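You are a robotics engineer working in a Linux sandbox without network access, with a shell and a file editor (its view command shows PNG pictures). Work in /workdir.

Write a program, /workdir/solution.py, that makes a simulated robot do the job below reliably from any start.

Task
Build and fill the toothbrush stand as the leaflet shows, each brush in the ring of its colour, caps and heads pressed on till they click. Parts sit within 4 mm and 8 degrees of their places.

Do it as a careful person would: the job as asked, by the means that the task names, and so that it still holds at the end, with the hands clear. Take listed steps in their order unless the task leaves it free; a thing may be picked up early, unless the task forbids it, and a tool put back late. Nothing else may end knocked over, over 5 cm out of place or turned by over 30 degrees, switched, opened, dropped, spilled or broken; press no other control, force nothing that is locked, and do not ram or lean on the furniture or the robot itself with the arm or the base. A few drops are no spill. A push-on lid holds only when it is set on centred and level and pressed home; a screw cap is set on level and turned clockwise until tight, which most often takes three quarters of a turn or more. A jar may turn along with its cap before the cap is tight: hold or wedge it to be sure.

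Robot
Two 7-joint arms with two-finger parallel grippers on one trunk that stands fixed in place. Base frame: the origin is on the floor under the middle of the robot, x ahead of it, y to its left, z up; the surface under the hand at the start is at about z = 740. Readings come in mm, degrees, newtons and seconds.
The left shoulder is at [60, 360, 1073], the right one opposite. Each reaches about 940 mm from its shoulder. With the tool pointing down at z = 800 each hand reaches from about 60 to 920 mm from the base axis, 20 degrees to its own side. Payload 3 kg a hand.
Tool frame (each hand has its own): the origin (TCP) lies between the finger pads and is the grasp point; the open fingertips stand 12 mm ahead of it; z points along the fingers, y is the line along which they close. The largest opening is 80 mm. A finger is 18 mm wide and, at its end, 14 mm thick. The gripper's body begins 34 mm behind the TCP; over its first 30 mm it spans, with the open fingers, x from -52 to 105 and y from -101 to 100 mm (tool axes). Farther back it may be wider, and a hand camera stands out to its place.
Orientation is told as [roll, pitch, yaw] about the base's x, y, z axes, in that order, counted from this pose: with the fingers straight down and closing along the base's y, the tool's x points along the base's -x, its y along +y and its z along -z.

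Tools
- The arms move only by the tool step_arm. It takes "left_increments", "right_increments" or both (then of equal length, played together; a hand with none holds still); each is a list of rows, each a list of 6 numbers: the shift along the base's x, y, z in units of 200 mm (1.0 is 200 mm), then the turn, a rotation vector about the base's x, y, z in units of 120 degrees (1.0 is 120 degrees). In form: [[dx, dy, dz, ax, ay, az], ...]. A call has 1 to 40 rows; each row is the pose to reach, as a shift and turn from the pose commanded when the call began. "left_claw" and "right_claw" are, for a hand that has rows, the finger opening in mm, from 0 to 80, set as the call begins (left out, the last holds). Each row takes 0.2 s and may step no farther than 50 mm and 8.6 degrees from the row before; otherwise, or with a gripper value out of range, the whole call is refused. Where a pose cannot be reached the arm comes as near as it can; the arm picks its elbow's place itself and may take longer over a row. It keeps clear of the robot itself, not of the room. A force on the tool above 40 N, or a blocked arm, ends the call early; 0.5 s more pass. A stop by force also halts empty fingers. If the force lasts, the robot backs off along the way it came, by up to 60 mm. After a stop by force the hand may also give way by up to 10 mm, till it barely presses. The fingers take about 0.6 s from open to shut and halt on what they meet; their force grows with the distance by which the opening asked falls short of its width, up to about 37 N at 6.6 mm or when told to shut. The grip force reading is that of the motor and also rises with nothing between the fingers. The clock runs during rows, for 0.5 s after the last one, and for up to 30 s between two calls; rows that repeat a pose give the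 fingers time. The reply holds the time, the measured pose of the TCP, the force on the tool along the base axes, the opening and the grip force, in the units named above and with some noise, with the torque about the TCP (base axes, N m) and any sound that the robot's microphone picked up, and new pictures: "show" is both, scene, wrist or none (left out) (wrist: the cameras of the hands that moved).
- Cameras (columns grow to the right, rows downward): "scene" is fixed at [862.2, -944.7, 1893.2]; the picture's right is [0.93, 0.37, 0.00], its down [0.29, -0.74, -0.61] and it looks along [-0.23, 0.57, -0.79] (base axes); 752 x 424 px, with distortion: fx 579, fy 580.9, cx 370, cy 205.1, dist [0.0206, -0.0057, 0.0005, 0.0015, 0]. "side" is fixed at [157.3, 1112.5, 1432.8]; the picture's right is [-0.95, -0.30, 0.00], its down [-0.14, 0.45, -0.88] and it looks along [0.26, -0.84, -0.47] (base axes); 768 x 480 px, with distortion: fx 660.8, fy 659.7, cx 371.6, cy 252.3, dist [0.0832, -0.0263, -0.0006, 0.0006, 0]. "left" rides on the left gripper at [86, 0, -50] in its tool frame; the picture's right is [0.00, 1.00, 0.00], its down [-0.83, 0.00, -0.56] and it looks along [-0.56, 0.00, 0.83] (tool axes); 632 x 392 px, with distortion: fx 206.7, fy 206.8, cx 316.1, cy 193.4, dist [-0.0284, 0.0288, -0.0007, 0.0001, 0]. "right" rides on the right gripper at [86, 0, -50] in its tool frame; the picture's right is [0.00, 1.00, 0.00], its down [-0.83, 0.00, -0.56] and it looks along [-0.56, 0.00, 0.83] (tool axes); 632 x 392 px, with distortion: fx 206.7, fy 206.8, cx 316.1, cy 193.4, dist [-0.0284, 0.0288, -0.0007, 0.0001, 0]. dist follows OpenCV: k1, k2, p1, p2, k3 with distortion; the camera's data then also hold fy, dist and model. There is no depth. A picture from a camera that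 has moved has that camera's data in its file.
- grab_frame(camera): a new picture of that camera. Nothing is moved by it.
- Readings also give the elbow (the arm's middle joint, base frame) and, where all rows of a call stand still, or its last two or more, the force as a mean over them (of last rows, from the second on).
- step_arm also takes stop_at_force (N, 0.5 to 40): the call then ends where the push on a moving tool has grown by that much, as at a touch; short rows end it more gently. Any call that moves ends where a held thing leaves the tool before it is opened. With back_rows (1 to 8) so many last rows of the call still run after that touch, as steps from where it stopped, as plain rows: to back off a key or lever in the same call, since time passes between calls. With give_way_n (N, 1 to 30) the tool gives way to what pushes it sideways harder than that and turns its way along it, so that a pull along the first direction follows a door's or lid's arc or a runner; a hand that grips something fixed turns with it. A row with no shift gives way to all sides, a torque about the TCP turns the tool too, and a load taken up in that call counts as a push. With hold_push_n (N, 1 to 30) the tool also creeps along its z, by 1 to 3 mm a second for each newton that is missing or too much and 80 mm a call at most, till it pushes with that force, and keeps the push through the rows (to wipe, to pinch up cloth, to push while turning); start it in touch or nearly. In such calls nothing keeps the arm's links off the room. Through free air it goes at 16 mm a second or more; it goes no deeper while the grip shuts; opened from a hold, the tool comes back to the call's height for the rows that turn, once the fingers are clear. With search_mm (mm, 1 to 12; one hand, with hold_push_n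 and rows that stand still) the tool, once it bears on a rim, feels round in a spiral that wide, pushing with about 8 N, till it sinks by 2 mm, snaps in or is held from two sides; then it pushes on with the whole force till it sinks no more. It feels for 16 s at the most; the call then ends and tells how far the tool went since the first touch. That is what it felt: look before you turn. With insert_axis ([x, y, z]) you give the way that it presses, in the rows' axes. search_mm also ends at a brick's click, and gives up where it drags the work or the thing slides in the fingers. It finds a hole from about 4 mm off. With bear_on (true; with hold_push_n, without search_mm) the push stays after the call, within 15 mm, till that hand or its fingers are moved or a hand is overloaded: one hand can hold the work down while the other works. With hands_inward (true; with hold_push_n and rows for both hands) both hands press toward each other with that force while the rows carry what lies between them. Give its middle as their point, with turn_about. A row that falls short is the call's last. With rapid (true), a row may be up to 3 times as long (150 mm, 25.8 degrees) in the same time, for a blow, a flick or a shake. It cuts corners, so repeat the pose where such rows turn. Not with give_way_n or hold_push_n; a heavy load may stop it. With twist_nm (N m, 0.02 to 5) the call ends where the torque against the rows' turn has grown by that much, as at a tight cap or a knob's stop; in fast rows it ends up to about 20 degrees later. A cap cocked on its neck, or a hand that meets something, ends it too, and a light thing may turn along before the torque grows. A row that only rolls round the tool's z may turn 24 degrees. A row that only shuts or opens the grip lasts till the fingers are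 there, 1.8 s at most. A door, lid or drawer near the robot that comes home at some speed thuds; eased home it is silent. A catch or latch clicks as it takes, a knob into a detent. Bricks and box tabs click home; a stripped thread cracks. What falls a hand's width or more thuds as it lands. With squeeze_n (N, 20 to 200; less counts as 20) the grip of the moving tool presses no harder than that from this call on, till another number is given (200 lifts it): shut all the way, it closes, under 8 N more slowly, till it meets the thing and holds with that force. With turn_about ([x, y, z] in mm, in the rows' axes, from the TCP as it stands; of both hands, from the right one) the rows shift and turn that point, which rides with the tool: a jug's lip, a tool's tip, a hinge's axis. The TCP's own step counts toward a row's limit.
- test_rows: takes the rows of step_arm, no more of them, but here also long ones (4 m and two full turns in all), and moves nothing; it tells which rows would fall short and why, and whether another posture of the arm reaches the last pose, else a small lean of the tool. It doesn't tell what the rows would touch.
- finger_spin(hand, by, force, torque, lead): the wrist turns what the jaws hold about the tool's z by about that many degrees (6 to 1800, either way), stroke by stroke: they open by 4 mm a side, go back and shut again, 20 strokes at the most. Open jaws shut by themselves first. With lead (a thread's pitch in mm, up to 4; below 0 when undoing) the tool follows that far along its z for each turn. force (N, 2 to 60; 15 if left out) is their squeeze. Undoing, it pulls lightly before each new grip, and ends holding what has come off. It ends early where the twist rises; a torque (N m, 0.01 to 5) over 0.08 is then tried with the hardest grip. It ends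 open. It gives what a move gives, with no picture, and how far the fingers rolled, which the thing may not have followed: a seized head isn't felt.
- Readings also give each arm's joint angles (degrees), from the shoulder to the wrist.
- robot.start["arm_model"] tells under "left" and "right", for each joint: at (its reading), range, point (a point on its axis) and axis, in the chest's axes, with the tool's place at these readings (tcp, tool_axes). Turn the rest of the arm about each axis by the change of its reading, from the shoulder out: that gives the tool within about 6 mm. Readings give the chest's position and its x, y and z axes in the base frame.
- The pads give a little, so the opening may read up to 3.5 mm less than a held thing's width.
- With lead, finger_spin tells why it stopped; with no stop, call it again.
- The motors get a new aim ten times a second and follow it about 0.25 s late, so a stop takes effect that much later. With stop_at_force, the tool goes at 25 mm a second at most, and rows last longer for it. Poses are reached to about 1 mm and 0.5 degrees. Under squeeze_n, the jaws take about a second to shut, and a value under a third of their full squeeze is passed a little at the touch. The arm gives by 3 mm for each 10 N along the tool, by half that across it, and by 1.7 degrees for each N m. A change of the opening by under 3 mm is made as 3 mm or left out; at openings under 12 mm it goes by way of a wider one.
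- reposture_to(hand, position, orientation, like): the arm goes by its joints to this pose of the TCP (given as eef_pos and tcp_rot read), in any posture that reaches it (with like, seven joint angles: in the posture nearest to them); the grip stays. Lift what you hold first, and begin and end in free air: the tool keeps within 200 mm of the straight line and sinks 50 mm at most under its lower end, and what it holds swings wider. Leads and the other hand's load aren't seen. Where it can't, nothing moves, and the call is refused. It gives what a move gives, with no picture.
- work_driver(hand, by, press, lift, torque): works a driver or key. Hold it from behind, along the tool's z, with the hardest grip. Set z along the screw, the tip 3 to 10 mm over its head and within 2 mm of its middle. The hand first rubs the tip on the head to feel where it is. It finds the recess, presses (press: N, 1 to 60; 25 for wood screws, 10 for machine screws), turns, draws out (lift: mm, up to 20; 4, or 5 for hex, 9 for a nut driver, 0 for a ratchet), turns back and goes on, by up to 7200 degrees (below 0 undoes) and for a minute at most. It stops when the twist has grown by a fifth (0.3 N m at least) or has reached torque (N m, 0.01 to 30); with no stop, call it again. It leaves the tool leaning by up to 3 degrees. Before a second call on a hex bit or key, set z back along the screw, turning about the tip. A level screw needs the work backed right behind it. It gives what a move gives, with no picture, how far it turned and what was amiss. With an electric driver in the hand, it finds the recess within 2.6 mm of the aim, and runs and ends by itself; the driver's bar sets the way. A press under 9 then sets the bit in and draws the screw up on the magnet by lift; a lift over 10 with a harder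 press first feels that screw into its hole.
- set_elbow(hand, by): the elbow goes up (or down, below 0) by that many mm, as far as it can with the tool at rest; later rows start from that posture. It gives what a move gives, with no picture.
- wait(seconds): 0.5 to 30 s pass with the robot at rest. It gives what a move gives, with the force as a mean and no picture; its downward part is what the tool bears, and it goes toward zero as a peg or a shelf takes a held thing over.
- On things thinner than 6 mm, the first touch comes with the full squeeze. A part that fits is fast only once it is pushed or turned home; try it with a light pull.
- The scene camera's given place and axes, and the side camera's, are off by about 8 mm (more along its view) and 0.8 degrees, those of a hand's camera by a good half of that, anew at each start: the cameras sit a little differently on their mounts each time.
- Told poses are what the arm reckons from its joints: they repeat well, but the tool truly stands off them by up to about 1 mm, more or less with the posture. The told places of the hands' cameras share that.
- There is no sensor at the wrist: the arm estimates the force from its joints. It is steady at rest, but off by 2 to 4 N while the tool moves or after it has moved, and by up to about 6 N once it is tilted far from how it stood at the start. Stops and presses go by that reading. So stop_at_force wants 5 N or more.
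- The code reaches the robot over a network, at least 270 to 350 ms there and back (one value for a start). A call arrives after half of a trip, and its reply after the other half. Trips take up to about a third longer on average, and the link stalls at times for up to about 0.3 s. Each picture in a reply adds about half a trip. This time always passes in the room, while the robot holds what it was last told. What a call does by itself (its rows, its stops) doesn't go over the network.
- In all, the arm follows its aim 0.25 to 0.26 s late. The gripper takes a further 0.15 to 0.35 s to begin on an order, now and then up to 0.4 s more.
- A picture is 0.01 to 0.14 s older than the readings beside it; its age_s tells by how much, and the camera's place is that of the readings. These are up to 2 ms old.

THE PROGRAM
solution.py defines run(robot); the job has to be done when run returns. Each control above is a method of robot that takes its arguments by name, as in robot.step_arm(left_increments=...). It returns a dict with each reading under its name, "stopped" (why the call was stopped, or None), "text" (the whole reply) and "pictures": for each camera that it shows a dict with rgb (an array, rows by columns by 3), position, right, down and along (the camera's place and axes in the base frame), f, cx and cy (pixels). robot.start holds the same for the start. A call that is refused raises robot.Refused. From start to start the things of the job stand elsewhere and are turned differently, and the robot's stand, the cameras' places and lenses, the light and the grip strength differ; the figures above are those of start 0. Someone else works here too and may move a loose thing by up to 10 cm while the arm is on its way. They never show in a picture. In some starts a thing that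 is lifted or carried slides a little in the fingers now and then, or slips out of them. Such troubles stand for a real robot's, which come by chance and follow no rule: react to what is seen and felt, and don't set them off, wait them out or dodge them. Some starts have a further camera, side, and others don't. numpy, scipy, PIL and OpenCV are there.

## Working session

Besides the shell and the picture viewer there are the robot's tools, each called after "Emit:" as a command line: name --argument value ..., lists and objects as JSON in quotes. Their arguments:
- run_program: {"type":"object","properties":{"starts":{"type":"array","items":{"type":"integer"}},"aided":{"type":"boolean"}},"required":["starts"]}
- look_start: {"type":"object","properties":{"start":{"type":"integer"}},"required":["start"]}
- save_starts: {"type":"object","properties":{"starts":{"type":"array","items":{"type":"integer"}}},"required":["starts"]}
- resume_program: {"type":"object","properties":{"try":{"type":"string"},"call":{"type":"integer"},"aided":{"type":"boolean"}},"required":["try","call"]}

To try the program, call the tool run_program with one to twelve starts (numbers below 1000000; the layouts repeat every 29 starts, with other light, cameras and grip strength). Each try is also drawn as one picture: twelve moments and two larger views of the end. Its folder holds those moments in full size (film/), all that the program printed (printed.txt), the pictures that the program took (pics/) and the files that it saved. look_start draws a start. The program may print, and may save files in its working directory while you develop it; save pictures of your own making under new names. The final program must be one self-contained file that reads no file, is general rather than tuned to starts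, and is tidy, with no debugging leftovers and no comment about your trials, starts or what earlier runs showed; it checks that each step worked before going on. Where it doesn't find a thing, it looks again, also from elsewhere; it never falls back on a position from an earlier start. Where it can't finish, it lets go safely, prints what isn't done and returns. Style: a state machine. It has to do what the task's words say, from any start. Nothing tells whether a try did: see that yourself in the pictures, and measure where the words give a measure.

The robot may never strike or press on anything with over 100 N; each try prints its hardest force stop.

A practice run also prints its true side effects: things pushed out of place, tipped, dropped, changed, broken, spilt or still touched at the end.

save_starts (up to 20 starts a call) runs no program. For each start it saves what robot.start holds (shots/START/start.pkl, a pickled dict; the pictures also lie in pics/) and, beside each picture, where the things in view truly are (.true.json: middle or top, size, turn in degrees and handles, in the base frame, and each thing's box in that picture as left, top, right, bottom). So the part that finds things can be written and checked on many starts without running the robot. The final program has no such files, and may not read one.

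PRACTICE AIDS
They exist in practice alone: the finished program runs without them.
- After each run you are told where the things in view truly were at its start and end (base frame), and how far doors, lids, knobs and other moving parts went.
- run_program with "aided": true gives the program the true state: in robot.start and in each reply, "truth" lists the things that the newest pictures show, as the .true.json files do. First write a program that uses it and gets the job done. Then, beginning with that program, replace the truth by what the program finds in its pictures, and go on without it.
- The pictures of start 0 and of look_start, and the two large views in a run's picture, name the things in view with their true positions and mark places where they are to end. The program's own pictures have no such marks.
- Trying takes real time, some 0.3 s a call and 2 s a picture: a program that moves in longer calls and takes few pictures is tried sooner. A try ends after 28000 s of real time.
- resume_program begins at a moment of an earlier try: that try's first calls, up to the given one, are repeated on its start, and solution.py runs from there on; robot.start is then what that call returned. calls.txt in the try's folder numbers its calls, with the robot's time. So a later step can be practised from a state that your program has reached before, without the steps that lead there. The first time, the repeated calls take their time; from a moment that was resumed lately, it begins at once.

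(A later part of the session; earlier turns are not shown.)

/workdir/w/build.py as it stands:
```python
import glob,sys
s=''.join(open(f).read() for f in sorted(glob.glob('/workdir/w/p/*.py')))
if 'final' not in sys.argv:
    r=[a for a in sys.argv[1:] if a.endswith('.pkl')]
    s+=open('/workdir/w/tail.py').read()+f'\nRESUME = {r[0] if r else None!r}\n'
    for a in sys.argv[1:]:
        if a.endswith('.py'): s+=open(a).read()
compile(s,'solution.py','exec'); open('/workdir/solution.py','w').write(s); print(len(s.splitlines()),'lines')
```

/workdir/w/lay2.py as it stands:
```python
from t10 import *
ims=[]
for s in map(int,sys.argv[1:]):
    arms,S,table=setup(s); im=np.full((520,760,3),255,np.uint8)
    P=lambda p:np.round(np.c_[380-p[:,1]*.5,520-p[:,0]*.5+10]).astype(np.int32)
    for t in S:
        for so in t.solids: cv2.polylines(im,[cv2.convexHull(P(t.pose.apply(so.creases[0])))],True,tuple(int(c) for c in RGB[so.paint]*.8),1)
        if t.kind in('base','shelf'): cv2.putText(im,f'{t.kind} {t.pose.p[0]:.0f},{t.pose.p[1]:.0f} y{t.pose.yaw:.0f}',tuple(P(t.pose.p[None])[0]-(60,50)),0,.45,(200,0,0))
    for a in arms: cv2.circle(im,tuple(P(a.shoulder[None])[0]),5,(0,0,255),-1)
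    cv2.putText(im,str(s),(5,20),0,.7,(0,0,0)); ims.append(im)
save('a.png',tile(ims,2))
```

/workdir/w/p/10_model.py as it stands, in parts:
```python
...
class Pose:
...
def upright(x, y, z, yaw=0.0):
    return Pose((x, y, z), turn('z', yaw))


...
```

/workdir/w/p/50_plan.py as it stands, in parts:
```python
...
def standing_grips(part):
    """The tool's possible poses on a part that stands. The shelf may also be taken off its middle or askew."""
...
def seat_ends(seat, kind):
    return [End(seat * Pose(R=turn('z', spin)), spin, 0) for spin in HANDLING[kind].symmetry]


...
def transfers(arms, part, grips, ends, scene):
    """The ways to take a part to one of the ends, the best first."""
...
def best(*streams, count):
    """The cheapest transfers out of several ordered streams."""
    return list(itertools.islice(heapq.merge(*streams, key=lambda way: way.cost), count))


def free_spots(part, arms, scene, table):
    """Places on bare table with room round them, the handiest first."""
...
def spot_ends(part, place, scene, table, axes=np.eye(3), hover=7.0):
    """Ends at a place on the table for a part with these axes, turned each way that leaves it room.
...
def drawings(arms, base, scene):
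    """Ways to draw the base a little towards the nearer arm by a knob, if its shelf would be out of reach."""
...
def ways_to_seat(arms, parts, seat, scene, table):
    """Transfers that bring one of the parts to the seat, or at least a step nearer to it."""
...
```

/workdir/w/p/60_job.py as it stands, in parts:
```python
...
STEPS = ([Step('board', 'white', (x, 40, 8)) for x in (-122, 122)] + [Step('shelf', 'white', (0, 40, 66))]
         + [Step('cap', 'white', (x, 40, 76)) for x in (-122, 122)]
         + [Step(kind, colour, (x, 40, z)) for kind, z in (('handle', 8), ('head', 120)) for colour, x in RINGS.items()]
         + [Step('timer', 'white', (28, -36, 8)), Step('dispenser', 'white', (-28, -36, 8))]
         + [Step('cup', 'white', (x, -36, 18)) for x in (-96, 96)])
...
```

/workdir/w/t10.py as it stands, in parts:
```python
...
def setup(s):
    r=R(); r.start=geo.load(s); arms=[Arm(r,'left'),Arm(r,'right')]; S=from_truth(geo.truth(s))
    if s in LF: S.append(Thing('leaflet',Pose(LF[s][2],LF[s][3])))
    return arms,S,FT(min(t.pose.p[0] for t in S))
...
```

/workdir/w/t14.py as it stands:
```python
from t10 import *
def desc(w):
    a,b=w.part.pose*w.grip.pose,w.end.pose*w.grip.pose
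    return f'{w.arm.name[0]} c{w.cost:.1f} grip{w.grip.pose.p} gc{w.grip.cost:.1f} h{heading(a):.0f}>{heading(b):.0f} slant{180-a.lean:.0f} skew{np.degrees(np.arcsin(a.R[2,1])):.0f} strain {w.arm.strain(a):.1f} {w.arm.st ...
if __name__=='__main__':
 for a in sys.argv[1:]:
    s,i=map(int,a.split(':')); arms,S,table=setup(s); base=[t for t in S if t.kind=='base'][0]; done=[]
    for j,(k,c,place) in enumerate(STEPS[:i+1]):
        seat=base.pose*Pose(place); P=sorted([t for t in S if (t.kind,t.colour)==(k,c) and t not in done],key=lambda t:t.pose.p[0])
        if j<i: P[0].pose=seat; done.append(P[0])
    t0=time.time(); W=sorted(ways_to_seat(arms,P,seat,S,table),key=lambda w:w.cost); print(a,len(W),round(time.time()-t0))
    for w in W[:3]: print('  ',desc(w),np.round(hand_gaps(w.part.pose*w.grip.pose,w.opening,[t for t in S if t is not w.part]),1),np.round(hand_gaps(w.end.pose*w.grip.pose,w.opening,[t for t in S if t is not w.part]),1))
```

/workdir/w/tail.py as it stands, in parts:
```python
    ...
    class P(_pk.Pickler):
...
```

```bash
cd /workdir/w; cat > t15.py <<'E'
from t14 import *
arms,S,table=setup(7); base=[t for t in S if t.kind=='base'][0]
D=drawings(arms,base,S); print(len(D), desc(D[0])); print(base.pose.p, base.pose.yaw)
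base.pose=D[0].end.pose; print(base.pose.p)
done=[]
for j,(k,c,place) in enumerate(STEPS[:3]):
    seat=base.pose*Pose(place); P=sorted([t for t in S if (t.kind,t.colour)==(k,c) and t not in done],key=lambda t:t.pose.p[0])
    if j<2: P[0].pose=seat; done.append(P[0])
part=P[0]; print(part.pose.p,part.pose.yaw)
W=sorted(ways_to_seat(arms,P,seat,S,table),key=lambda w:w.cost)
for w in W[:5]: print(desc(w))
others=[t for t in S if t is not part]
for place in free_spots(part,arms,S,table):
    ends=spot_ends(part,place,S,table); print(place,len(ends))
    for end in ends:
        parked=copy.copy(part); parked.pose=upright(*place,end.pose.yaw)
        o=best(transfers(arms,parked,standing_grips(parked),seat_ends(seat,part.kind),others),count=1)
        w=best(transfers(arms,part,standing_grips(part),[end],S),count=1)
        print('   ',round(end.pose.yaw),[desc(x) for x in o],[round(x.cost,1) for x in w])
E
python3 t15.py 2>&1 | cut -c1-200 | head -70; python3 lay2.py 7 24
```

```text
20 r c0.0 grip[ 96.  -36.   32.9] gc0.0 h-34>-34 slant0 skew0 strain 0.0 0.0 end[ 770.12 -109.85  740.  ] None
[808. -97. 740.] -84.0
[ 770.12 -109.85  740.  ]
[870. 286. 757.] -92.99999999999999
l c31.1 grip[-75.     0.    14.12] gc24.4 h-91>-82 slant16 skew7 strain 3.3 2.9 end[ 809.9  -105.67  806.  ] 0
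l c31.2 grip[-30.     0.    14.51] gc25.1 h-88>-79 slant25 skew12 strain 1.9 3.0 end[ 809.9  -105.67  806.  ] 0
l c31.8 grip[ 0.    0.   15.06] gc23.5 h95>104 slant37 skew-11 strain 2.5 4.9 end[ 809.9  -105.67  806.  ] 0
l c31.8 grip[-75.     0.    13.09] gc26.1 h-91>-82 slant15 skew13 strain 1.7 2.6 end[ 809.9  -105.67  806.  ] 0
l c32.4 grip[-75.    0.   13.9] gc27.4 h-90>-81 slant19 skew13 strain 1.9 1.7 end[ 809.9  -105.67  806.  ] 0
[ 578. -100.  740.] 0
[548. 110. 740.] 0
[638.  80. 740.] 0
[ 638. -160.  740.] 0
[548. 290. 740.] 0
[ 608. -310.  740.] 2
    -90 ['r c7.5 grip[ 0.   0.  15.2] gc0.0 h90>96 slant0 skew0 strain 0.4 2.8 end[ 809.9  -105.67  806.  ] 0'] []
    90 ['r c8.0 grip[ 0.   0.  15.2] gc0.0 h-90>96 slant0 skew0 strain 0.6 2.8 end[ 809.9  -105.67  806.  ] 0'] []
[788. 110. 740.] 0
[578. 380. 740.] 2
    -90 ['l c16.3 grip[-75.     0.    17.97] gc10.2 h90>96 slant28 skew0 strain 0.0 3.9 end[ 809.9  -105.67  806.  ] 0'] [np.float64(23.6)]
    90 ['l c19.2 grip[-75.     0.    17.97] gc10.2 h-90>96 slant28 skew0 strain 0.0 3.9 end[ 809.9  -105.67  806.  ] 0'] [np.float64(21.5)]
[758. 200. 740.] 2
    -90 ['l c16.3 grip[-75.     0.    17.97] gc10.2 h90>96 slant28 skew0 strain 0.0 3.9 end[ 809.9  -105.67  806.  ] 0'] [np.float64(21.1)]
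    90 [] [np.float64(21.5)]
[908.  20. 740.] 0
[ 578. -400.  740.] 2
    -90 ['r c5.8 grip[ 0.   0.  15.2] gc0.0 h90>96 slant0 skew0 strain 0.9 2.8 end[ 809.9  -105.67  806.  ] 0'] []
    90 ['r c6.3 grip[ 0.   0.  15.2] gc0.0 h-90>96 slant0 skew0 strain 0.9 2.8 end[ 809.9  -105.67  806.  ] 0'] []
[608. 500. 740.] 4
    -120 ['l c16.4 grip[-75.     0.    17.97] gc10.2 h60>96 slant28 skew0 strain 0.0 3.9 end[ 809.9  -105.67  806.  ] 0'] [np.float64(21.9)]
    -90 ['l c16.3 grip[-75.     0.    17.97] gc10.2 h90>96 slant28 skew0 strain 0.0 3.9 end[ 809.9  -105.67  806.  ] 0'] [np.float64(22.5)]
    60 ['l c17.4 grip[-75.     0.    17.97] gc10.2 h-120>96 slant28 skew0 strain 0.6 3.9 end[ 809.9  -105.67  806.  ] 0'] [np.float64(21.4)]
    90 ['l c16.8 grip[-75.     0.    17.97] gc10.2 h-90>96 slant28 skew0 strain 0.0 3.9 end[ 809.9  -105.67  806.  ] 0'] [np.float64(21.5)]
```

```bash
cd /workdir/w; python3 build.py
```

```text
1964 lines
```

Emit:
run_program --starts '[123,140,135,122,144,136]' --aided true

```text
start 123: the program ran to its end; ended at 347 s after 150 calls; force stops 0; side effects: none; picture: runs/017_start123/film.png
truly, at the start (base frame, mm): bamboo base middle [808.0, -97.0, 753.0], turned -84.0 degrees; side board middle [667.0, 252.0, 784.0], turned -95.0 degrees; rinsing cup middle [582.0, 25.0, 775.0], turned 85.0 degrees; side board middle [662.0, 192.0, 784.0], turned -95.0 degrees; rinsing cup middle [550.0, 195.0, 775.0], turned 67.0 degrees; brush shelf middle [870.0, 286.0, 762.0], turned -93.0 degrees; pink brush handle middle [769.0, -428.0, 810.0], turned -94.0 degrees; green brush handle middle [776.0, -328.0, 810.0], turned -94.0 degrees; blue brush handle middle [765.0, -477.0, 810.0], turned -94.0 degrees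; orange brush handle middle [772.0, -378.0, 810.0], turned -94.0 degrees; toothpaste dispenser middle [538.0, -205.0, 789.0], turned 115.0 degrees; sand timer middle [650.0, 3.0, 774.0], turned 136.0 degrees; pin cap middle [704.0, 81.0, 747.0], turned -28.0 degrees; pin cap middle [668.0, 388.0, 747.0], turned -32.0 degrees; pink brush head middle [722.0, -374.0, 778.0], turned -94.0 degrees; green brush head middle [715.0, -474.0, 778.0], turned -94.0 degrees
truly, at the end (base frame, mm): bamboo base middle [775.0, -111.0, 753.0], turned -86.0 degrees; side board middle [807.0, 14.0, 787.0], turned -86.0 degrees; rinsing cup middle [582.0, 25.0, 775.0], turned 85.0 degrees; side board middle [823.0, -229.0, 787.0], turned -87.0 degrees; rinsing cup middle [550.0, 195.0, 775.0], turned 67.0 degrees; brush shelf middle [815.0, -108.0, 811.0], turned -86.0 degrees; pink brush handle middle [769.0, -428.0, 810.0], turned -94.0 degrees; green brush handle middle [776.0, -328.0, 810.0], turned -94.0 degrees; blue brush handle middle [765.0, -477.0, 810.0], turned -94.0 degrees; orange brush handle middle [772.0, -378.0, 810.0], turned -94.0 degrees; toothpaste dispenser middle [538.0, -205.0, 789.0], turned 115.0 degrees; sand timer middle [650.0, 3.0, 774.0], turned 136.0 degrees; pin cap middle [704.0, 81.0, 747.0], turned -28.0 degrees; pin cap middle [807.0, 14.0, 823.0], turned -118.0 degrees; pink brush head middle [722.0, -374.0, 778.0], turned -94.0 degrees; green brush head middle [715.0, -474.0, 778.0], turned -94.0 degrees
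find #36 None base [807.6 ; shift #70 board; shift #105 cap; give_up #149 cap ; Not done: cap, pink handle, green handle, blue handle, orange handle, pink head, green head, blue head, orange head, timer, dispenser, cup, cup.
| placed 4 calls 150 cpu 39

start 140: the program ran to its end; ended at 290 s after 141 calls; force stops 0; side effects: none; picture: runs/017_start140/film.png
truly, at the start (base frame, mm): bamboo base middle [630.0, -47.0, 753.0], turned 2.0 degrees; side board middle [595.0, 187.0, 784.0], turned -87.0 degrees; rinsing cup middle [505.0, 251.0, 775.0], turned 50.0 degrees; side board middle [598.0, 127.0, 784.0], turned -87.0 degrees; rinsing cup middle [645.0, 335.0, 775.0], turned 115.0 degrees; brush shelf middle [768.0, 284.0, 762.0], turned -90.0 degrees; pink brush handle middle [679.0, -301.0, 810.0], turned -102.0 degrees; green brush handle middle [699.0, -203.0, 810.0], turned -102.0 degrees; blue brush handle middle [669.0, -350.0, 810.0], turned -102.0 degrees; orange brush handle middle [689.0, -252.0, 810.0], turned -102.0 degrees; toothpaste dispenser middle [772.0, -171.0, 789.0], turned -2.0 degrees; sand timer middle [775.0, -278.0, 774.0], turned 116.0 degrees; pin cap middle [925.0, 289.0, 747.0], turned 106.0 degrees; pin cap middle [739.0, 79.0, 747.0], turned -1.0 degrees; pink brush head middle [640.0, -242.0, 778.0], turned -102.0 degrees; green brush head middle [620.0, -340.0, 778.0], turned -102.0 degrees
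truly, at the end (base frame, mm): bamboo base middle [630.0, -47.0, 753.0], turned 2.0 degrees; side board middle [507.0, -10.0, 787.0], turned -178.0 degrees; rinsing cup middle [505.0, 251.0, 775.0], turned 50.0 degrees; side board middle [750.0, -3.0, 787.0], turned -178.0 degrees; rinsing cup middle [645.0, 335.0, 775.0], turned 115.0 degrees; brush shelf middle [628.0, -7.0, 811.0], turned 1.0 degrees; pink brush handle middle [679.0, -301.0, 810.0], turned -102.0 degrees; green brush handle middle [699.0, -203.0, 810.0], turned -102.0 degrees; blue brush handle middle [669.0, -350.0, 810.0], turned -102.0 degrees; orange brush handle middle [689.0, -252.0, 810.0], turned -102.0 degrees; toothpaste dispenser middle [772.0, -171.0, 789.0], turned -2.0 degrees; sand timer middle [775.0, -278.0, 774.0], turned 116.0 degrees; pin cap middle [925.0, 289.0, 747.0], turned 106.0 degrees; pin cap middle [507.0, -10.0, 823.0], turned 0.0 degrees; pink brush head middle [640.0, -242.0, 778.0], turned -102.0 degrees; green brush head middle [620.0, -340.0, 778.0], turned -102.0 degrees
give_up #140 cap ; Not done: cap, pink handle, green handle, blue handle, orange handle, pink head, green head, blue head, orange head, timer, dispenser, cup, cup.
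| placed 4 calls 141 cpu 44

start 135: the program ran to its end; ended at 413 s after 214 calls; force stops 0; side effects: none; picture: runs/017_start135/film.png
truly, at the start (base frame, mm): bamboo base middle [709.0, -100.0, 753.0], turned -110.0 degrees; side board middle [617.0, 165.0, 784.0], turned -84.0 degrees; rinsing cup middle [517.0, 120.0, 775.0], turned 89.0 degrees; side board middle [623.0, 106.0, 784.0], turned -84.0 degrees; rinsing cup middle [589.0, 265.0, 775.0], turned 123.0 degrees; brush shelf middle [741.0, 210.0, 762.0], turned -85.0 degrees; pink brush handle middle [725.0, -477.0, 810.0], turned -87.0 degrees; green brush handle middle [720.0, -377.0, 810.0], turned -87.0 degrees; blue brush handle middle [727.0, -527.0, 810.0], turned -87.0 degrees; orange brush handle middle [723.0, -427.0, 810.0], turned -87.0 degrees; toothpaste dispenser middle [514.0, -48.0, 789.0], turned -110.0 degrees; sand timer middle [577.0, -324.0, 774.0], turned 132.0 degrees; pin cap middle [508.0, 205.0, 747.0], turned -49.0 degrees; pin cap middle [608.0, 352.0, 747.0], turned 18.0 degrees; pink brush head middle [672.0, -429.0, 778.0], turned -87.0 degrees; green brush head middle [677.0, -529.0, 778.0], turned -87.0 degrees
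truly, at the end (base frame, mm): bamboo base middle [709.0, -100.0, 753.0], turned -110.0 degrees; side board middle [705.0, -228.0, 787.0], turned -110.0 degrees; rinsing cup middle [517.0, 120.0, 775.0], turned 89.0 degrees; side board middle [788.0, 1.0, 787.0], turned -110.0 degrees; rinsing cup middle [589.0, 265.0, 775.0], turned 123.0 degrees; brush shelf middle [747.0, -114.0, 811.0], turned -110.0 degrees; pink brush handle middle [725.0, -477.0, 810.0], turned -87.0 degrees; green brush handle middle [720.0, -377.0, 810.0], turned -87.0 degrees; blue brush handle middle [727.0, -527.0, 810.0], turned -87.0 degrees; orange brush handle middle [723.0, -427.0, 810.0], turned -87.0 degrees; toothpaste dispenser middle [514.0, -48.0, 789.0], turned -110.0 degrees; sand timer middle [577.0, -324.0, 774.0], turned 132.0 degrees; pin cap middle [508.0, 205.0, 747.0], turned -49.0 degrees; pin cap middle [631.0, 433.0, 747.0], turned 48.0 degrees; pink brush head middle [672.0, -429.0, 778.0], turned -87.0 degrees; green brush head middle [677.0, -529.0, 778.0], turned -87.0 degrees
shift #63 board; plan #100 shelf ; shift #144 cap; missed #150 cap height 10.0 ; missed #158 cap height 9.8 e; shift #161 cap; set_down #161 cap ; plan #183 cap ; give_up #213 cap ; Not done: cap, cap, pink handle, green handle, blue handle, orange handle, pink head, green head, blue head, orange head, timer, dispenser, cup, cup.
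| placed 3 calls 214 cpu 44

start 122: the program ran to its end; ended at 928 s after 358 calls; force stops 0; side effects: none; picture: runs/017_start122/film.png
truly, at the start (base frame, mm): bamboo base middle [615.0, -74.0, 753.0], turned -161.0 degrees; side board middle [552.0, 237.0, 784.0], turned -74.0 degrees; rinsing cup middle [467.0, 263.0, 775.0], turned 82.0 degrees; side board middle [569.0, 179.0, 784.0], turned -74.0 degrees; rinsing cup middle [597.0, 340.0, 775.0], turned -116.0 degrees; brush shelf middle [713.0, 359.0, 762.0], turned -89.0 degrees; pink brush handle middle [721.0, -380.0, 810.0], turned -94.0 degrees; green brush handle middle [728.0, -280.0, 810.0], turned -94.0 degrees; blue brush handle middle [717.0, -430.0, 810.0], turned -94.0 degrees; orange brush handle middle [725.0, -330.0, 810.0], turned -94.0 degrees; toothpaste dispenser middle [588.0, -330.0, 789.0], turned -150.0 degrees; sand timer middle [426.0, -103.0, 774.0], turned 71.0 degrees; pin cap middle [640.0, 126.0, 747.0], turned 86.0 degrees; pin cap middle [520.0, 498.0, 747.0], turned -87.0 degrees; pink brush head middle [675.0, -327.0, 778.0], turned -94.0 degrees; green brush head middle [667.0, -426.0, 778.0], turned -94.0 degrees
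truly, at the end (base frame, mm): bamboo base middle [615.0, -74.0, 753.0], turned -161.0 degrees; side board middle [513.0, -152.0, 787.0], turned 19.0 degrees; rinsing cup middle [512.0, -71.0, 793.0], turned -149.0 degrees; side board middle [744.0, -72.0, 787.0], turned -161.0 degrees; rinsing cup middle [694.0, -9.0, 793.0], turned -113.0 degrees; brush shelf middle [628.0, -112.0, 811.0], turned -161.0 degrees; pink brush handle middle [703.0, -87.0, 812.0], turned -161.0 degrees; green brush handle middle [653.0, -103.0, 812.0], turned -160.0 degrees; blue brush handle middle [604.0, -121.0, 812.0], turned -159.0 degrees; orange brush handle middle [554.0, -137.0, 812.0], turned -159.0 degrees; toothpaste dispenser middle [630.0, -32.0, 797.0], turned -152.0 degrees; sand timer middle [577.0, -50.0, 782.0], turned -22.0 degrees; pin cap middle [744.0, -72.0, 823.0], turned 84.0 degrees; pin cap middle [513.0, -152.0, 823.0], turned -89.0 degrees; pink brush head middle [702.0, -86.0, 892.0], turned -160.0 degrees; green brush head middle [653.0, -102.0, 892.0], turned -160.0 degrees
shift #45 board; missed #82 shelf height 20.1 ; shift #101 cap; shift #283 timer; shift #323 cup; shift #341 cup; The stand is built and filled.
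| placed 17 calls 358 cpu 99

start 144: the program ran to its end; ended at 364 s after 165 calls; force stops 0; side effects: none; picture: runs/017_start144/film.png
truly, at the start (base frame, mm): bamboo base middle [683.0, -32.0, 753.0], turned -83.0 degrees; side board middle [665.0, 267.0, 784.0], turned -80.0 degrees; rinsing cup middle [493.0, 94.0, 775.0], turned 33.0 degrees; side board middle [675.0, 208.0, 784.0], turned -80.0 degrees; rinsing cup middle [575.0, 223.0, 775.0], turned -7.0 degrees; brush shelf middle [782.0, 318.0, 762.0], turned -100.0 degrees; pink brush handle middle [813.0, -372.0, 810.0], turned -103.0 degrees; green brush handle middle [835.0, -274.0, 810.0], turned -103.0 degrees; blue brush handle middle [802.0, -420.0, 810.0], turned -103.0 degrees; orange brush handle middle [824.0, -323.0, 810.0], turned -103.0 degrees; toothpaste dispenser middle [596.0, -363.0, 789.0], turned -166.0 degrees; sand timer middle [690.0, -328.0, 774.0], turned 4.0 degrees; pin cap middle [824.0, 149.0, 747.0], turned -121.0 degrees; pin cap middle [517.0, 176.0, 747.0], turned 150.0 degrees; pink brush head middle [775.0, -312.0, 778.0], turned -103.0 degrees; green brush head middle [753.0, -409.0, 778.0], turned -103.0 degrees
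truly, at the end (base frame, mm): bamboo base middle [683.0, -32.0, 753.0], turned -83.0 degrees; side board middle [708.0, 94.0, 787.0], turned -83.0 degrees; rinsing cup middle [493.0, 94.0, 775.0], turned 33.0 degrees; side board middle [739.0, -148.0, 787.0], turned -83.0 degrees; rinsing cup middle [575.0, 223.0, 775.0], turned -7.0 degrees; brush shelf middle [723.0, -27.0, 811.0], turned -83.0 degrees; pink brush handle middle [813.0, -372.0, 810.0], turned -103.0 degrees; green brush handle middle [835.0, -274.0, 810.0], turned -103.0 degrees; blue brush handle middle [802.0, -420.0, 810.0], turned -103.0 degrees; orange brush handle middle [824.0, -323.0, 810.0], turned -103.0 degrees; toothpaste dispenser middle [596.0, -363.0, 789.0], turned -166.0 degrees; sand timer middle [690.0, -328.0, 774.0], turned 4.0 degrees; pin cap middle [708.0, 94.0, 823.0], turned -115.0 degrees; pin cap middle [517.0, 176.0, 747.0], turned 150.0 degrees; pink brush head middle [775.0, -312.0, 778.0], turned -103.0 degrees; green brush head middle [753.0, -409.0, 778.0], turned -103.0 degrees
shift #98 cap; missed #104 cap height 12.9 ; missed #113 cap height 12.7 ; shift #116 cap; missed #121 cap height 11.7 ; missed #127 cap height 11.3 ; give_up #164 cap ; Not done: cap, pink handle, green handle, blue handle, orange handle, pink head, green head, blue head, orange head, timer, dispenser, cup, cup.
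| placed 4 calls 165 cpu 40

start 136: the program ran to its end; ended at 426 s after 191 calls; force stops 0; side effects: none; picture: runs/017_start136/film.png
truly, at the start (base frame, mm): bamboo base middle [724.0, 8.0, 753.0], turned 80.0 degrees; side board middle [581.0, 300.0, 784.0], turned -77.0 degrees; rinsing cup middle [569.0, -76.0, 775.0], turned -25.0 degrees; side board middle [594.0, 242.0, 784.0], turned -77.0 degrees; rinsing cup middle [512.0, 84.0, 775.0], turned 176.0 degrees; brush shelf middle [768.0, 352.0, 762.0], turned -84.0 degrees; pink brush handle middle [800.0, -370.0, 810.0], turned -106.0 degrees; green brush handle middle [828.0, -274.0, 810.0], turned -106.0 degrees; blue brush handle middle [786.0, -418.0, 810.0], turned -106.0 degrees; orange brush handle middle [814.0, -322.0, 810.0], turned -106.0 degrees; toothpaste dispenser middle [601.0, -216.0, 789.0], turned -40.0 degrees; sand timer middle [703.0, -173.0, 774.0], turned 101.0 degrees; pin cap middle [486.0, 277.0, 747.0], turned -17.0 degrees; pin cap middle [496.0, 144.0, 747.0], turned 74.0 degrees; pink brush head middle [765.0, -308.0, 778.0], turned -106.0 degrees; green brush head middle [738.0, -404.0, 778.0], turned -106.0 degrees
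truly, at the end (base frame, mm): bamboo base middle [724.0, 8.0, 753.0], turned 80.0 degrees; side board middle [706.0, 135.0, 787.0], turned -100.0 degrees; rinsing cup middle [569.0, -76.0, 775.0], turned -25.0 degrees; side board middle [662.0, -105.0, 787.0], turned -100.0 degrees; rinsing cup middle [512.0, 84.0, 775.0], turned 176.0 degrees; brush shelf middle [684.0, 15.0, 811.0], turned 80.0 degrees; pink brush handle middle [670.0, -62.0, 812.0], turned 74.0 degrees; green brush handle middle [679.0, -10.0, 812.0], turned 80.0 degrees; blue brush handle middle [786.0, -418.0, 810.0], turned -106.0 degrees; orange brush handle middle [814.0, -322.0, 810.0], turned -106.0 degrees; toothpaste dispenser middle [601.0, -216.0, 789.0], turned -40.0 degrees; sand timer middle [703.0, -173.0, 774.0], turned 101.0 degrees; pin cap middle [662.0, -105.0, 823.0], turned 43.0 degrees; pin cap middle [706.0, 135.0, 823.0], turned 74.0 degrees; pink brush head middle [765.0, -308.0, 778.0], turned -106.0 degrees; green brush head middle [738.0, -404.0, 778.0], turned -106.0 degrees
shift #42 board; shift #60 board; give_up #189 handle ; Not done: blue handle, orange handle, pink head, green head, blue head, orange head, timer, dispenser, cup, cup.
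| placed 7 calls 191 cpu 48
```

```bash
cd /workdir; for s in 123 140 144 136; do echo "=== $s"; tail -n 14 runs/017_start$s/log.txt | cut -c1-330; grep -c "cannot follow" runs/017_start$s/log.txt; done
```

```text
=== 123
   cannot follow right [ 823.3 -231.9  833.2] 114 right hand would fall short: row 4, 5, 6, 7, 8, 9 (row 4: joint 7 at its end (1 is at the shoulder); short by 24.0 mm and 33.0 degrees; another posture of the arm reaches the last pose)
   cannot follow right [ 823.3 -231.9  832.4] -156 right hand would fall short: row 4, 5, 6, 7, 8, 9 (row 4: joint 7 at its end (1 is at the shoulder); short by 32.0 mm and 46.0 degrees; another posture of the arm reaches the last pose)
   cannot follow right [ 823.3 -231.9  832.4] 104 right hand would fall short: row 4, 5, 6, 7, 8 (row 4: joint 7 at its end (1 is at the shoulder); short by 32.0 mm and 46.0 degrees; another posture of the arm reaches the last pose)
   cannot follow right [ 823.3 -231.9  832.4] -156 right hand would fall short: row 4, 5, 6, 7, 8, 9 (row 4: joint 7 at its end (1 is at the shoulder); short by 38.0 mm and 55.0 degrees; another posture of the arm reaches the last pose)
   cannot follow right [ 823.3 -231.9  832.4] 124 right hand would fall short: row 4, 5, 6, 7, 8, 9 (row 4: joint 7 at its end (1 is at the shoulder); short by 26.0 mm and 38.0 degrees; another posture of the arm reaches the last pose)
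   cannot follow right [ 823.3 -231.9  832.4] 104 right hand would fall short: row 4, 5, 6, 7, 8 (row 4: joint 7 at its end (1 is at the shoulder); short by 38.0 mm and 55.0 degrees; another posture of the arm reaches the last pose)
   cannot follow right [ 823.3 -231.9  833.2] -96 right hand would fall short: row 4, 5, 6, 7, 8, 10, 11 (row 4: joint 7 at its end (1 is at the shoulder); short by 30.0 mm and 43.0 degrees; another posture of the arm reaches the last pose)
   cannot follow right [ 823.3 -231.9  833.2] -96 right hand would fall short: row 4, 5, 6, 7, 8, 11, 12 (row 4: joint 7 at its end (1 is at the shoulder); short by 24.0 mm and 33.0 degrees; another posture of the arm reaches the last pose)
   cannot follow right [ 823.3 -231.9  832.4] 134 right hand would fall short: row 4, 5, 6, 7, 8, 9 (row 4: joint 7 at its end (1 is at the shoulder); short by 26.0 mm and 38.0 degrees; another posture of the arm reaches the last pose)
   cannot follow right [ 823.3 -231.9  832.4] -86 right hand would fall short: row 4, 5, 6, 7, 8 (row 4: joint 7 at its end (1 is at the shoulder); short by 32.0 mm and 46.0 degrees; another posture of the arm reaches the last pose)
   cannot follow right [ 823.3 -231.9  832.4] 94 right hand would fall short: row 4, 5, 6, 7, 8 (row 4: joint 7 at its end (1 is at the shoulder); short by 32.0 mm and 46.0 degrees; another posture of the arm reaches the last pose)
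== give_up #149 ('cap', 'white', 122) 
== finish #149 ('cap', 'white', 122) 
   #150 t347 r n3 [ 360.6 -679.6 1090.7] h-20/0 e[0.6 0.4 0.7] 0.3 F[-1.3, 1.0, -0.7] w64.3 q3:-14    
30
=== 140
   cannot follow left [751.1  -2.8 833.9] 152 left hand would fall short: row 4, 8, 9, 10, 11, 12, 13 (row 4: the arm is stretched; short by 120.0 mm and 284.0 degrees; another posture of the arm reaches the last pose)
   cannot follow left [690.   90.  765.2] 80 left hand would fall short: row 4, 8 (row 4: the arm is stretched; short by 117.0 mm and 278.0 degrees; another posture of the arm reaches the last pose)
   cannot follow left [690.   90.  765.2] 110 left hand would fall short: row 4 (row 4: the arm is stretched; short by 117.0 mm and 278.0 degrees; another posture of the arm reaches the last pose)
   cannot follow left [ 510.  -210.   765.2] -160 left hand would fall short: row 4, 8, 9, 10, 11, 12, 13 (row 4: the arm is stretched; short by 117.0 mm and 278.0 degrees; another posture of the arm reaches the last pose)
   cannot follow left [510.  360.  765.2] 80 left hand would fall short: row 4, 9 (row 4: the arm is stretched; short by 117.0 mm and 278.0 degrees; another posture of the arm reaches the last pose)
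   cannot follow left [ 510.  -210.   765.2] 170 left hand would fall short: row 4, 8, 9, 10, 11, 12, 13, 14 (row 4: the arm is stretched; short by 117.0 mm and 278.0 degrees; another posture of the arm reaches the last pose)
   cannot follow left [510.  360.  765.2] 110 left hand would fall short: row 4 (row 4: the arm is stretched; short by 117.0 mm and 278.0 degrees; another posture of the arm reaches the last pose)
   cannot follow left [ 510.  -300.   765.2] 170 left hand would fall short: row 4, 8, 9, 10, 11, 12, 13, 14 (row 4: the arm is stretched; short by 117.0 mm and 278.0 degrees; another posture of the arm reaches the last pose)
   cannot follow left [480.  150.  765.2] -160 left hand would fall short: row 4, 8, 9, 10, 11, 12 (row 4: the arm is stretched; short by 117.0 mm and 278.0 degrees; another posture of the arm reaches the last pose)
   cannot follow left [ 510.  -300.   765.2] 140 left hand would fall short: row 4, 9, 10 (row 4: the arm is stretched; short by 117.0 mm and 278.0 degrees; another posture of the arm reaches the last pose)
   cannot follow left [480.  150.  765.2] -130 left hand would fall short: row 4, 8, 9, 10, 11, 12, 13 (row 4: the arm is stretched; short by 117.0 mm and 278.0 degrees; another posture of the arm reaches the last pose)
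== give_up #140 ('cap', 'white', 122) 
== finish #140 ('cap', 'white', 122) 
   #141 t290 l n18 [ 359.4  680.7 1089.8] h20/0 e[-0.6  0.7 -0.2] 0.2 F[0.9, 1.8, -0.6] w39.4 q3:-6    
42
=== 144
   cannot follow right [ 739.2 -148.4  831.4] 137 right hand would fall short: row 4, 5, 6, 7, 8, 9, 10 (row 4: joint 7 at its end (1 is at the shoulder); short by 23.0 mm and 39.0 degrees; another posture of the arm reaches the last pose)
   cannot follow right [ 739.2 -148.4  832.4] 67 right hand would fall short: row 4, 5, 6, 7, 8, 9 (row 4: joint 7 at its end (1 is at the shoulder); short by 25.0 mm and 35.0 degrees; another posture of the arm reaches the last pose)
   cannot follow right [ 739.2 -148.4  831.4] 127 right hand would fall short: row 4, 5, 6, 7, 8, 9, 10, 11 (row 4: joint 7 at its end (1 is at the shoulder); short by 23.0 mm and 39.0 degrees; another posture of the arm reaches the last pose)
   cannot follow right [ 739.2 -148.4  832.4] 57 right hand would fall short: row 4, 5, 6, 7, 8, 9 (row 4: joint 7 at its end (1 is at the shoulder); short by 25.0 mm and 35.0 degrees; another posture of the arm reaches the last pose)
   cannot follow right [ 739.2 -148.4  831.4] 117 right hand would fall short: row 4, 5, 6, 7, 8, 9, 10, 11 (row 4: joint 7 at its end (1 is at the shoulder); short by 23.0 mm and 39.0 degrees; another posture of the arm reaches the last pose)
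   cannot follow right [ 739.2 -148.4  832.4] 47 right hand would fall short: row 4, 5, 6, 7, 8, 9 (row 4: joint 7 at its end (1 is at the shoulder); short by 25.0 mm and 35.0 degrees; another posture of the arm reaches the last pose)
   cannot follow right [ 739.2 -148.4  831.4] 107 right hand would fall short: row 4, 5, 6, 7, 8, 9, 10 (row 4: joint 7 at its end (1 is at the shoulder); short by 23.0 mm and 39.0 degrees; another posture of the arm reaches the last pose)
   cannot follow right [ 739.2 -148.4  832.4] 37 right hand would fall short: row 4, 5, 6, 7, 8, 9 (row 4: joint 7 at its end (1 is at the shoulder); short by 25.0 mm and 35.0 degrees; another posture of the arm reaches the last pose)
   cannot follow right [ 739.2 -148.4  831.4] 97 right hand would fall short: row 4, 5, 6, 7, 8, 9, 10 (row 4: joint 7 at its end (1 is at the shoulder); short by 23.0 mm and 39.0 degrees; another posture of the arm reaches the last pose)
   cannot follow right [ 739.2 -148.4  832.4] 27 right hand would fall short: row 4, 5, 6, 7, 8, 9 (row 4: joint 7 at its end (1 is at the shoulder); short by 25.0 mm and 35.0 degrees; another posture of the arm reaches the last pose)
   cannot follow right [ 739.2 -148.4  831.4] 87 right hand would fall short: row 4, 5, 6, 7, 8, 9, 10 (row 4: joint 7 at its end (1 is at the shoulder); short by 23.0 mm and 39.0 degrees; another posture of the arm reaches the last pose)
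== give_up #164 ('cap', 'white', 122) 
== finish #164 ('cap', 'white', 122) 
   #165 t364 r n3 [ 360.  -679.9 1089.6] h-20/0 e[ 0.   0.1 -0.4] 0.2 F[-1.4, 0.4, -0.9] w63.8 q3:-11    
33
=== 136
   cannot follow right [688.2  40.8 846.4] -40 right hand would fall short: row 7, 8, 9 (row 7: joint 7 at its end (1 is at the shoulder); short by 62.0 mm and 120.0 degrees; another posture of the arm reaches the last pose)
   cannot follow right [688.2  40.8 848.2] 140 right hand would fall short: row 4, 5, 6, 7, 8, 9, 10 (row 4: joint 7 at its end (1 is at the shoulder); short by 33.0 mm and 121.0 degrees; another posture of the arm reaches the last pose)
   cannot follow right [688.2  40.8 847.4] -40 right hand would fall short: row 7, 8, 9 (row 7: joint 7 at its end (1 is at the shoulder); short by 62.0 mm and 119.0 degrees; another posture of the arm reaches the last pose)
   cannot follow right [688.2  40.8 847.4] 130 right hand would fall short: row 4, 5, 6, 7, 8, 9, 10, 11 (row 4: joint 7 at its end (1 is at the shoulder); short by 31.0 mm and 112.0 degrees; another posture of the arm reaches the last pose)
   cannot follow right [688.2  40.8 847.4] -150 right hand would fall short: row 4, 5, 6, 7, 8 (row 4: joint 7 at its end (1 is at the shoulder); short by 49.0 mm and 144.0 degrees; another posture of the arm reaches the last pose)
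   cannot follow right [688.2  40.8 848.8] 120 right hand would fall short: row 4, 5, 6, 7, 8, 9, 10, 11 (row 4: joint 7 at its end (1 is at the shoulder); short by 29.0 mm and 106.0 degrees; another posture of the arm reaches the last pose)
   cannot follow right [688.2  40.8 847.4] 150 right hand would fall short: row 4, 5, 6, 7, 8, 9, 10 (row 4: joint 7 at its end (1 is at the shoulder); short by 35.0 mm and 128.0 degrees; another posture of the arm reaches the last pose)
   cannot follow right [688.2  40.8 848.2] -50 right hand would fall short: row 7, 8, 9 (row 7: joint 7 at its end (1 is at the shoulder); short by 56.0 mm and 108.0 degrees; another posture of the arm reaches the last pose)
   cannot follow right [688.2  40.8 847.4] -50 right hand would fall short: row 7, 8, 9 (row 7: joint 7 at its end (1 is at the shoulder); short by 57.0 mm and 110.0 degrees; another posture of the arm reaches the last pose)
   cannot follow right [688.2  40.8 848.2] -60 right hand would fall short: row 7, 8, 9 (row 7: joint 7 at its end (1 is at the shoulder); short by 50.0 mm and 97.0 degrees; another posture of the arm reaches the last pose)
== give_up #189 ('handle', 'blue', 26.0) 
== finish #189 ('handle', 'blue', 26.0) 
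   #190 t423 r n21 [ 463.5 -463.9 1041.8] h57/0 e[ 0.7 -0.1 -0.1] 0.3 F[-0.2, 0.5, 0.3] w38.2 q3:-3    
   #191 t426 r n12 [ 359.6 -679.8 1089.8] h-20/0 e[-0.4  0.2 -0.2] 0.3 F[0.2, 0.4, 0.2] w38.2 q3:-11    
37
```

```bash
cd /workdir; for s in 123 144 136; do echo "=== $s"; grep -n "==\|#" runs/017_start$s/log.txt | tail -n 32 | cut -c1-200; done; tail -3 runs/017_start123/calls.txt | cut -c1-1500
```

```text
=== 123
188:   #102 t287 l n1 [668.5 387.6 757.1] h-110/21 e[0.1 0.  0.2] 0.0 F[1.2, -1.0, 0.7] w40.2 q3:-17    LOOK
191:   #103 t289 l n2 [668.4 387.6 757. ] h-110/21 e[-0.1  0.  -0.1] 0.0 F[1.2, -1.1, 0.6] w19.0 q3:-17    LOOK
193:== carry #103 ('cap', 'white', -122) 
194:   #104 t294 l n19 [808.3  14.3 883.2] h164/21 e[-0.2  0.2  0.2] 0.3 F[0.8, 0.8, 1.0] w19.0 q3:19    LOOK
195:== align #104 ('cap', 'white', -122) 
199:   #105 t296 l n2 [809.1  12.5 867.2] h164/21 e[ 0.5 -0.7 -0.7] 0.3 F[-0.7, -0.6, 0.1] w19.0 q3:18    LOOK
201:== carry #105 ('cap', 'white', -122) 
202:   #106 t298 l n5 [808.6  13.8 883. ] h164/12 e[-0.1  0.7  0.6] 0.1 F[0.0, -1.5, -0.8] w19.0 q3:21    LOOK
203:== align #106 ('cap', 'white', -122) 
207:   #107 t300 l n2 [807.8  12.2 865.4] h164/13 e[-0.3 -0.6 -0.3] 0.3 F[-0.3, -1.9, 1.0] w19.0 q3:20    LOOK
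211:   #108 t302 l n2 [808.1  13.  850.2] h164/12 e[-0.1  0.2  0.1] 0.3 F[-0.4, -0.1, 0.7] w19.0 q3:20    LOOK
215:== insert #108 ('cap', 'white', -122) target [807.8  12.6 815.3] y-86.3 l0.0
216:   #109 t304 l n6 [808.   12.4 842.7] h164/13 e[-0.2 -0.3 -0.1] 0.3 F[0.5, 0.2, 1.6] w19.0 q3:20    
217:   #110 t306 l n6 [808.8  12.6 842.9] h164/12 e[0.7 0.  0.1] 0.2 F[0.9, -0.8, 1.1] w19.0 q3:20    
218:   #111 t309 l n6 [808.   13.  843.1] h164/12 e[-0.5  0.3  0.3] 0.2 F[1.2, -0.9, 1.1] w19.0 q3:20    
219:== lower #111 ('cap', 'white', -122) height 12.3 err(tool) [ -0.3  -0.2 -12.3] heard False
220:   #112 t312 l n17 [809.   12.2 835.3] h164/13 e[ 1.  -0.8 11.5] 0.4 F[-0.1, -0.3, 2.4] w19.0 q3:20 {'stop_at_force': 8}  14 (left hand): the force on the tool changed by as much as  
221:== press #112 ('cap', 'white', -122) height 4.5 err(tool) [ 1.   0.3 -4.5] heard False
222:   #113 t317 l n19 [809.6  11.6 832.4] h164/13 e[ 0.6 -0.6 15.6] 0.7 F[-4.7, 0.2, 24.4] w19.0 q3:20 {'stop_at_force': 26} snap  
223:== release #113 ('cap', 'white', -122) height 1.6 err(tool) [ 1.9  0.7 -1.6] heard True
224:   #114 t318 l n1 [808.8  12.1 832.5] h164/13 e[ -1.4   1.1 -15.5] 0.5 F[0.1, -2.3, 3.2] w19.0 q3:20    
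225:   #115 t320 l n2 [808.7  12.  832.5] h164/13 e[-0.1 -0.1  0. ] 0.2 F[-0.2, -1.5, -0.8] w40.0 q3:20    
226:== verify #115 ('cap', 'white', -122) 
227:   #116 t321 l n3 [808.9  12.3 849.9] h164/13 e[ 0.2  0.3 -1.5] 0.1 F[0.3, 0.1, 0.1] w40.0 q3:20    LOOK
228:   #117 t323 l n5 [808.3  12.2 895.7] h164/13 e[-0.4  0.2  0.3] 0.1 F[-0.4, -0.1, 0.2] w40.0 q3:21    LOOK
232:== next_step #117 ('cap', 'white', -122) 
233:== plan #117 ('cap', 'white', 122) 
234:   #118 t330 l n21 [ 471.5  513.1 1041.7] h-34/3 e[-0.6  0.1  0.3] 0.4 F[0.5, -1.5, -0.1] w40.0 q3:-7    
235:   #119 t333 l n10 [ 360.2  679.6 1089.4] h20/0 e[ 0.2 -0.4 -0.6] 0.2 F[-1.0, -1.3, 0.7] w40.0 q3:-16    
266:== give_up #149 ('cap', 'white', 122) 
267:== finish #149 ('cap', 'white', 122) 
268:   #150 t347 r n3 [ 360.6 -679.6 1090.7] h-20/0 e[0.6 0.4 0.7] 0.3 F[-1.3, 1.0, -0.7] w64.3 q3:-14    
=== 144
243:   #119 t301 l n2 [707.1  94.1 849.9] h-173/1 e[-0.3  0.  -0.3] 0.4 F[1.1, 1.3, 0.5] w19.0 q3:29    LOOK
247:== insert #119 ('cap', 'white', -122) target [707.8  93.4 815.8] y7.2 l0.0
248:   #120 t304 l n6 [707.7  94.2 843.4] h-173/0 e[0.2 0.1 0.1] 0.2 F[-1.8, 0.9, 0.6] w19.0 q3:28    
249:== lower #120 ('cap', 'white', -122) height 12.1 err(tool) [  0.2  -0.1 -12.1] heard False
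250:   #121 t306 l n16 [708.1  93.7 843. ] h-173/1 e[ 0.4 -0.5 18.7] 0.3 F[-1.4, 0.1, 0.7] w19.0 q3:28 {'stop_at_force': 8}  7 (left hand): the force on the tool changed by as much as w 
251:== missed #121 ('cap', 'white', -122) height 11.7 err(tool) [  0.6   0.5 -11.7] heard False
252:   #122 t308 l n4 [707.9  94.2 880.3] h-173/0 e[-0.2  0.5 -1. ] 0.5 F[0.3, -1.1, 0.2] w19.0 q3:30    LOOK
253:== align #122 ('cap', 'white', -122) 
257:   #123 t309 l n2 [707.6  93.7 866.4] h-173/0 e[-0.2 -0.3  1.1] 0.3 F[1.1, 0.9, -0.6] w19.0 q3:29    LOOK
261:   #124 t311 l n2 [707.8  93.9 850.2] h-173/0 e[ 0.1  0.  -0.2] 0.4 F[0.7, 0.6, -0.7] w19.0 q3:29    LOOK
265:== insert #124 ('cap', 'white', -122) target [707.9  93.2 815.8] y7.2 l0.0
266:   #125 t314 l n6 [708.   93.8 842.9] h-173/0 e[ 0.3 -0.1 -0.4] 0.3 F[-0.7, 0.5, 0.0] w19.0 q3:28    
267:   #126 t316 l n6 [707.8  94.2 843.3] h-172/0 e[-0.1  0.3 -0. ] 0.4 F[1.0, -1.0, -0.1] w19.0 q3:28    
268:== lower #126 ('cap', 'white', -122) height 12.0 err(tool) [  0.1  -0.3 -12. ] heard False
269:   #127 t318 l n16 [708.4  93.9 842.6] h-172/0 e[ 0.6 -0.3 18.3] 0.0 F[1.3, 1.9, -0.8] w19.0 q3:28 {'stop_at_force': 8}  6 (left hand): the force on the tool changed by as much as w 
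270:== missed #127 ('cap', 'white', -122) height 11.3 err(tool) [  0.7   0.1 -11.3] heard False
271:   #128 t336 l n3 [708.9  96.1 833.5] h-172/0 e[ 0.5  2.2 -9.1] 0.8 F[0.3, -0.4, 9.0] w18.6 q3:28 {'hold_push_n': 10, 'search_mm': 3, 'insert_axis': [0, 0, -1]}   
272:== lower #128 ('cap', 'white', -122) height 2.2 err(tool) [ 1.5 -2.  -2.2] heard False
273:   #129 t338 l n8 [709.3  96.  832.6] h-173/1 e[ 0.4 -0.1  8.3] 1.0 F[1.7, -2.6, 0.1] w19.0 q3:28 {'stop_at_force': 8} snap 7 (left hand): the force on the tool changed by as much as w 
274:== press #129 ('cap', 'white', -122) height 1.3 err(tool) [ 1.9 -1.8 -1.3] heard True
275:== release #129 ('cap', 'white', -122) height 1.3 err(tool) [ 1.9 -1.8 -1.3] heard True
276:   #130 t340 l n2 [708.5  97.6 832. ] h-173/1 e[-0.8  1.6 -0.6] 0.0 F[0.6, 0.3, 0.5] w39.9 q3:28    
277:== verify #130 ('cap', 'white', -122) 
278:   #131 t341 l n3 [708.2  97.  850.4] h-172/1 e[-0.3 -0.6  0.2] 0.1 F[-0.4, -0.2, 0.4] w39.9 q3:29    LOOK
279:   #132 t343 l n4 [708.4  98.1 893.9] h-173/1 e[-0.1  0.5 -0.3] 0.0 F[-0.3, 1.4, 0.4] w39.9 q3:31    LOOK
283:== next_step #132 ('cap', 'white', -122) 
284:== plan #132 ('cap', 'white', 122) 
285:   #133 t351 l n22 [ 402.   610.2 1066.7] h-3/0 e[0.2 0.  0.2] 0.5 F[0.4, 1.0, 0.8] w39.9 q3:7    
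286:   #134 t353 l n6 [ 360.2  679.7 1089.8] h20/0 e[ 0.2 -0.3 -0.2] 0.4 F[1.4, 0.9, 0.1] w39.9 q3:4    
317:== give_up #164 ('cap', 'white', 122) 
318:== finish #164 ('cap', 'white', 122) 
319:   #165 t364 r n3 [ 360.  -679.9 1089.6] h-20/0 e[ 0.   0.1 -0.4] 0.2 F[-1.4, 0.4, -0.9] w63.8 q3:-11    
=== 136
294:   #141 t355 r n4 [671.  -61.8 939.9] h120/0 e[-0.3  0.2 -0.8] 0.0 F[0.4, -0.3, 1.1] w38.2 q3:64    LOOK
298:== next_step #141 ('handle', 'pink', -78.0) 
299:== plan #141 ('handle', 'green', -26.0) 
301:== approach #144 ('handle', 'green', -26.0) green handle right cost 3.6 spin 0 end [678.9 -10.  748. ] tilt 0>0
302:   #145 t363 r n15 [ 827.6 -273.7  948.1] h34/0 e[-0.1 -0.3 -0.3] 0.5 F[-0.6, -0.9, 0.0] w38.2 q3:-15    LOOK
304:   #146 t365 r n3 [ 828.2 -273.1  896.8] h34/0 e[ 0.1 -0.   0.4] 0.3 F[-0.5, 0.0, 0.9] w38.2 q3:-14    LOOK
306:== grasp #146 ('handle', 'green', -26.0) 
307:   #147 t366 r n1 [ 828.1 -273.   893. ] h34/0 e[-0.1  0.1  0.2] 0.3 F[0.0, -0.2, 1.8] w38.2 q3:-14    
308:   #148 t370 r n14 [ 828.2 -272.8  844.1] h34/0 e[-0.   0.3 -0.4] 0.4 F[0.3, 0.7, 0.9] w38.2 q3:-15 {'stop_at_force': 10}   
309:   #149 t371 r n1 [ 828.2 -273.1  844.4] h34/0 e[ 0.  -0.3  0.3] 0.0 F[-0.2, 0.6, 0.5] w38.2 q3:-15    LOOK
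312:   #150 t373 r n2 [ 828.2 -273.1  844.3] h34/0 e[ 0.   0.  -0.1] 0.5 F[-0.4, 1.3, 1.4] w25.3 q3:-15    LOOK
314:== carry #150 ('handle', 'green', -26.0) 
315:   #151 t380 r n27 [697.4 -42.5 984.3] h-164/0 e[-0.1  0.2  0. ] 0.6 F[-0.1, 0.6, 1.0] w25.3 q3:12    
316:   #152 t382 r n7 [678.8 -10.  953.7] h-140/1 e[-0.1 -0.2 -0.5] 0.2 F[0.5, 0.2, -0.7] w25.3 q3:17    LOOK
317:== align #152 ('handle', 'green', -26.0) 
320:   #153 t384 r n2 [679.5 -10.8 938.6] h-140/1 e[ 0.5 -0.5  0.5] 0.4 F[-0.8, 1.2, 0.3] w25.3 q3:17    LOOK
323:   #154 t386 r n2 [678.8  -9.7 922.6] h-140/0 e[-0.2  0.4 -0.6] 0.1 F[-1.1, 1.4, -1.9] w25.3 q3:16    LOOK
326:== insert #154 ('handle', 'green', -26.0) target [678.9 -10.3 748.2] y79.6 l0.0
327:   #155 t390 r n6 [678.9  -9.9 917. ] h-140/0 e[-0.   0.2  0.6] 0.1 F[0.2, -0.6, 0.6] w25.3 q3:16    
328:== lower #155 ('handle', 'green', -26.0) height 70.6 err(tool) [ -0.   -0.1 -70.6] heard False
329:   #156 t398 r n39 [679.4  -9.8 845.8] h-140/0 e[0.5 0.1 6.4] 0.0 F[0.3, 0.5, 0.9] w25.3 q3:16 {'stop_at_force': 8}  39 (right hand): the force on the tool changed by as much as 
330:== release #156 ('handle', 'green', -26.0) height -0.6 err(tool) [0.4 0.2 0.6] heard False
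331:   #157 t400 r n2 [679.5  -9.8 845.8] h-140/0 e[0.1 0.  0. ] 0.0 F[0.5, 0.7, 0.7] w38.2 q3:16    
332:== verify #157 ('handle', 'green', -26.0) 
333:   #158 t402 r n5 [679.1 -10.2 896.6] h-140/0 e[-0.4 -0.4 -0. ] 0.0 F[0.2, 0.5, -0.4] w38.2 q3:17    LOOK
334:   #159 t404 r n4 [678.7  -9.7 940.9] h-140/0 e[-0.8  0.1  0.3] 0.0 F[0.9, 1.4, 0.6] w38.2 q3:18    LOOK
338:== next_step #159 ('handle', 'green', -26.0) 
339:== plan #159 ('handle', 'blue', 26.0) 
370:== give_up #189 ('handle', 'blue', 26.0) 
371:== finish #189 ('handle', 'blue', 26.0) 
372:   #190 t423 r n21 [ 463.5 -463.9 1041.8] h57/0 e[ 0.7 -0.1 -0.1] 0.3 F[-0.2, 0.5, 0.3] w38.2 q3:-3    
373:   #191 t426 r n12 [ 359.6 -679.8 1089.8] h-20/0 e[-0.4  0.2 -0.2] 0.3 F[0.2, 0.4, 0.2] w38.2 q3:-11    
148 344.8 s test_rows
149 345.2 s test_rows
150 346.6 s step_arm
```

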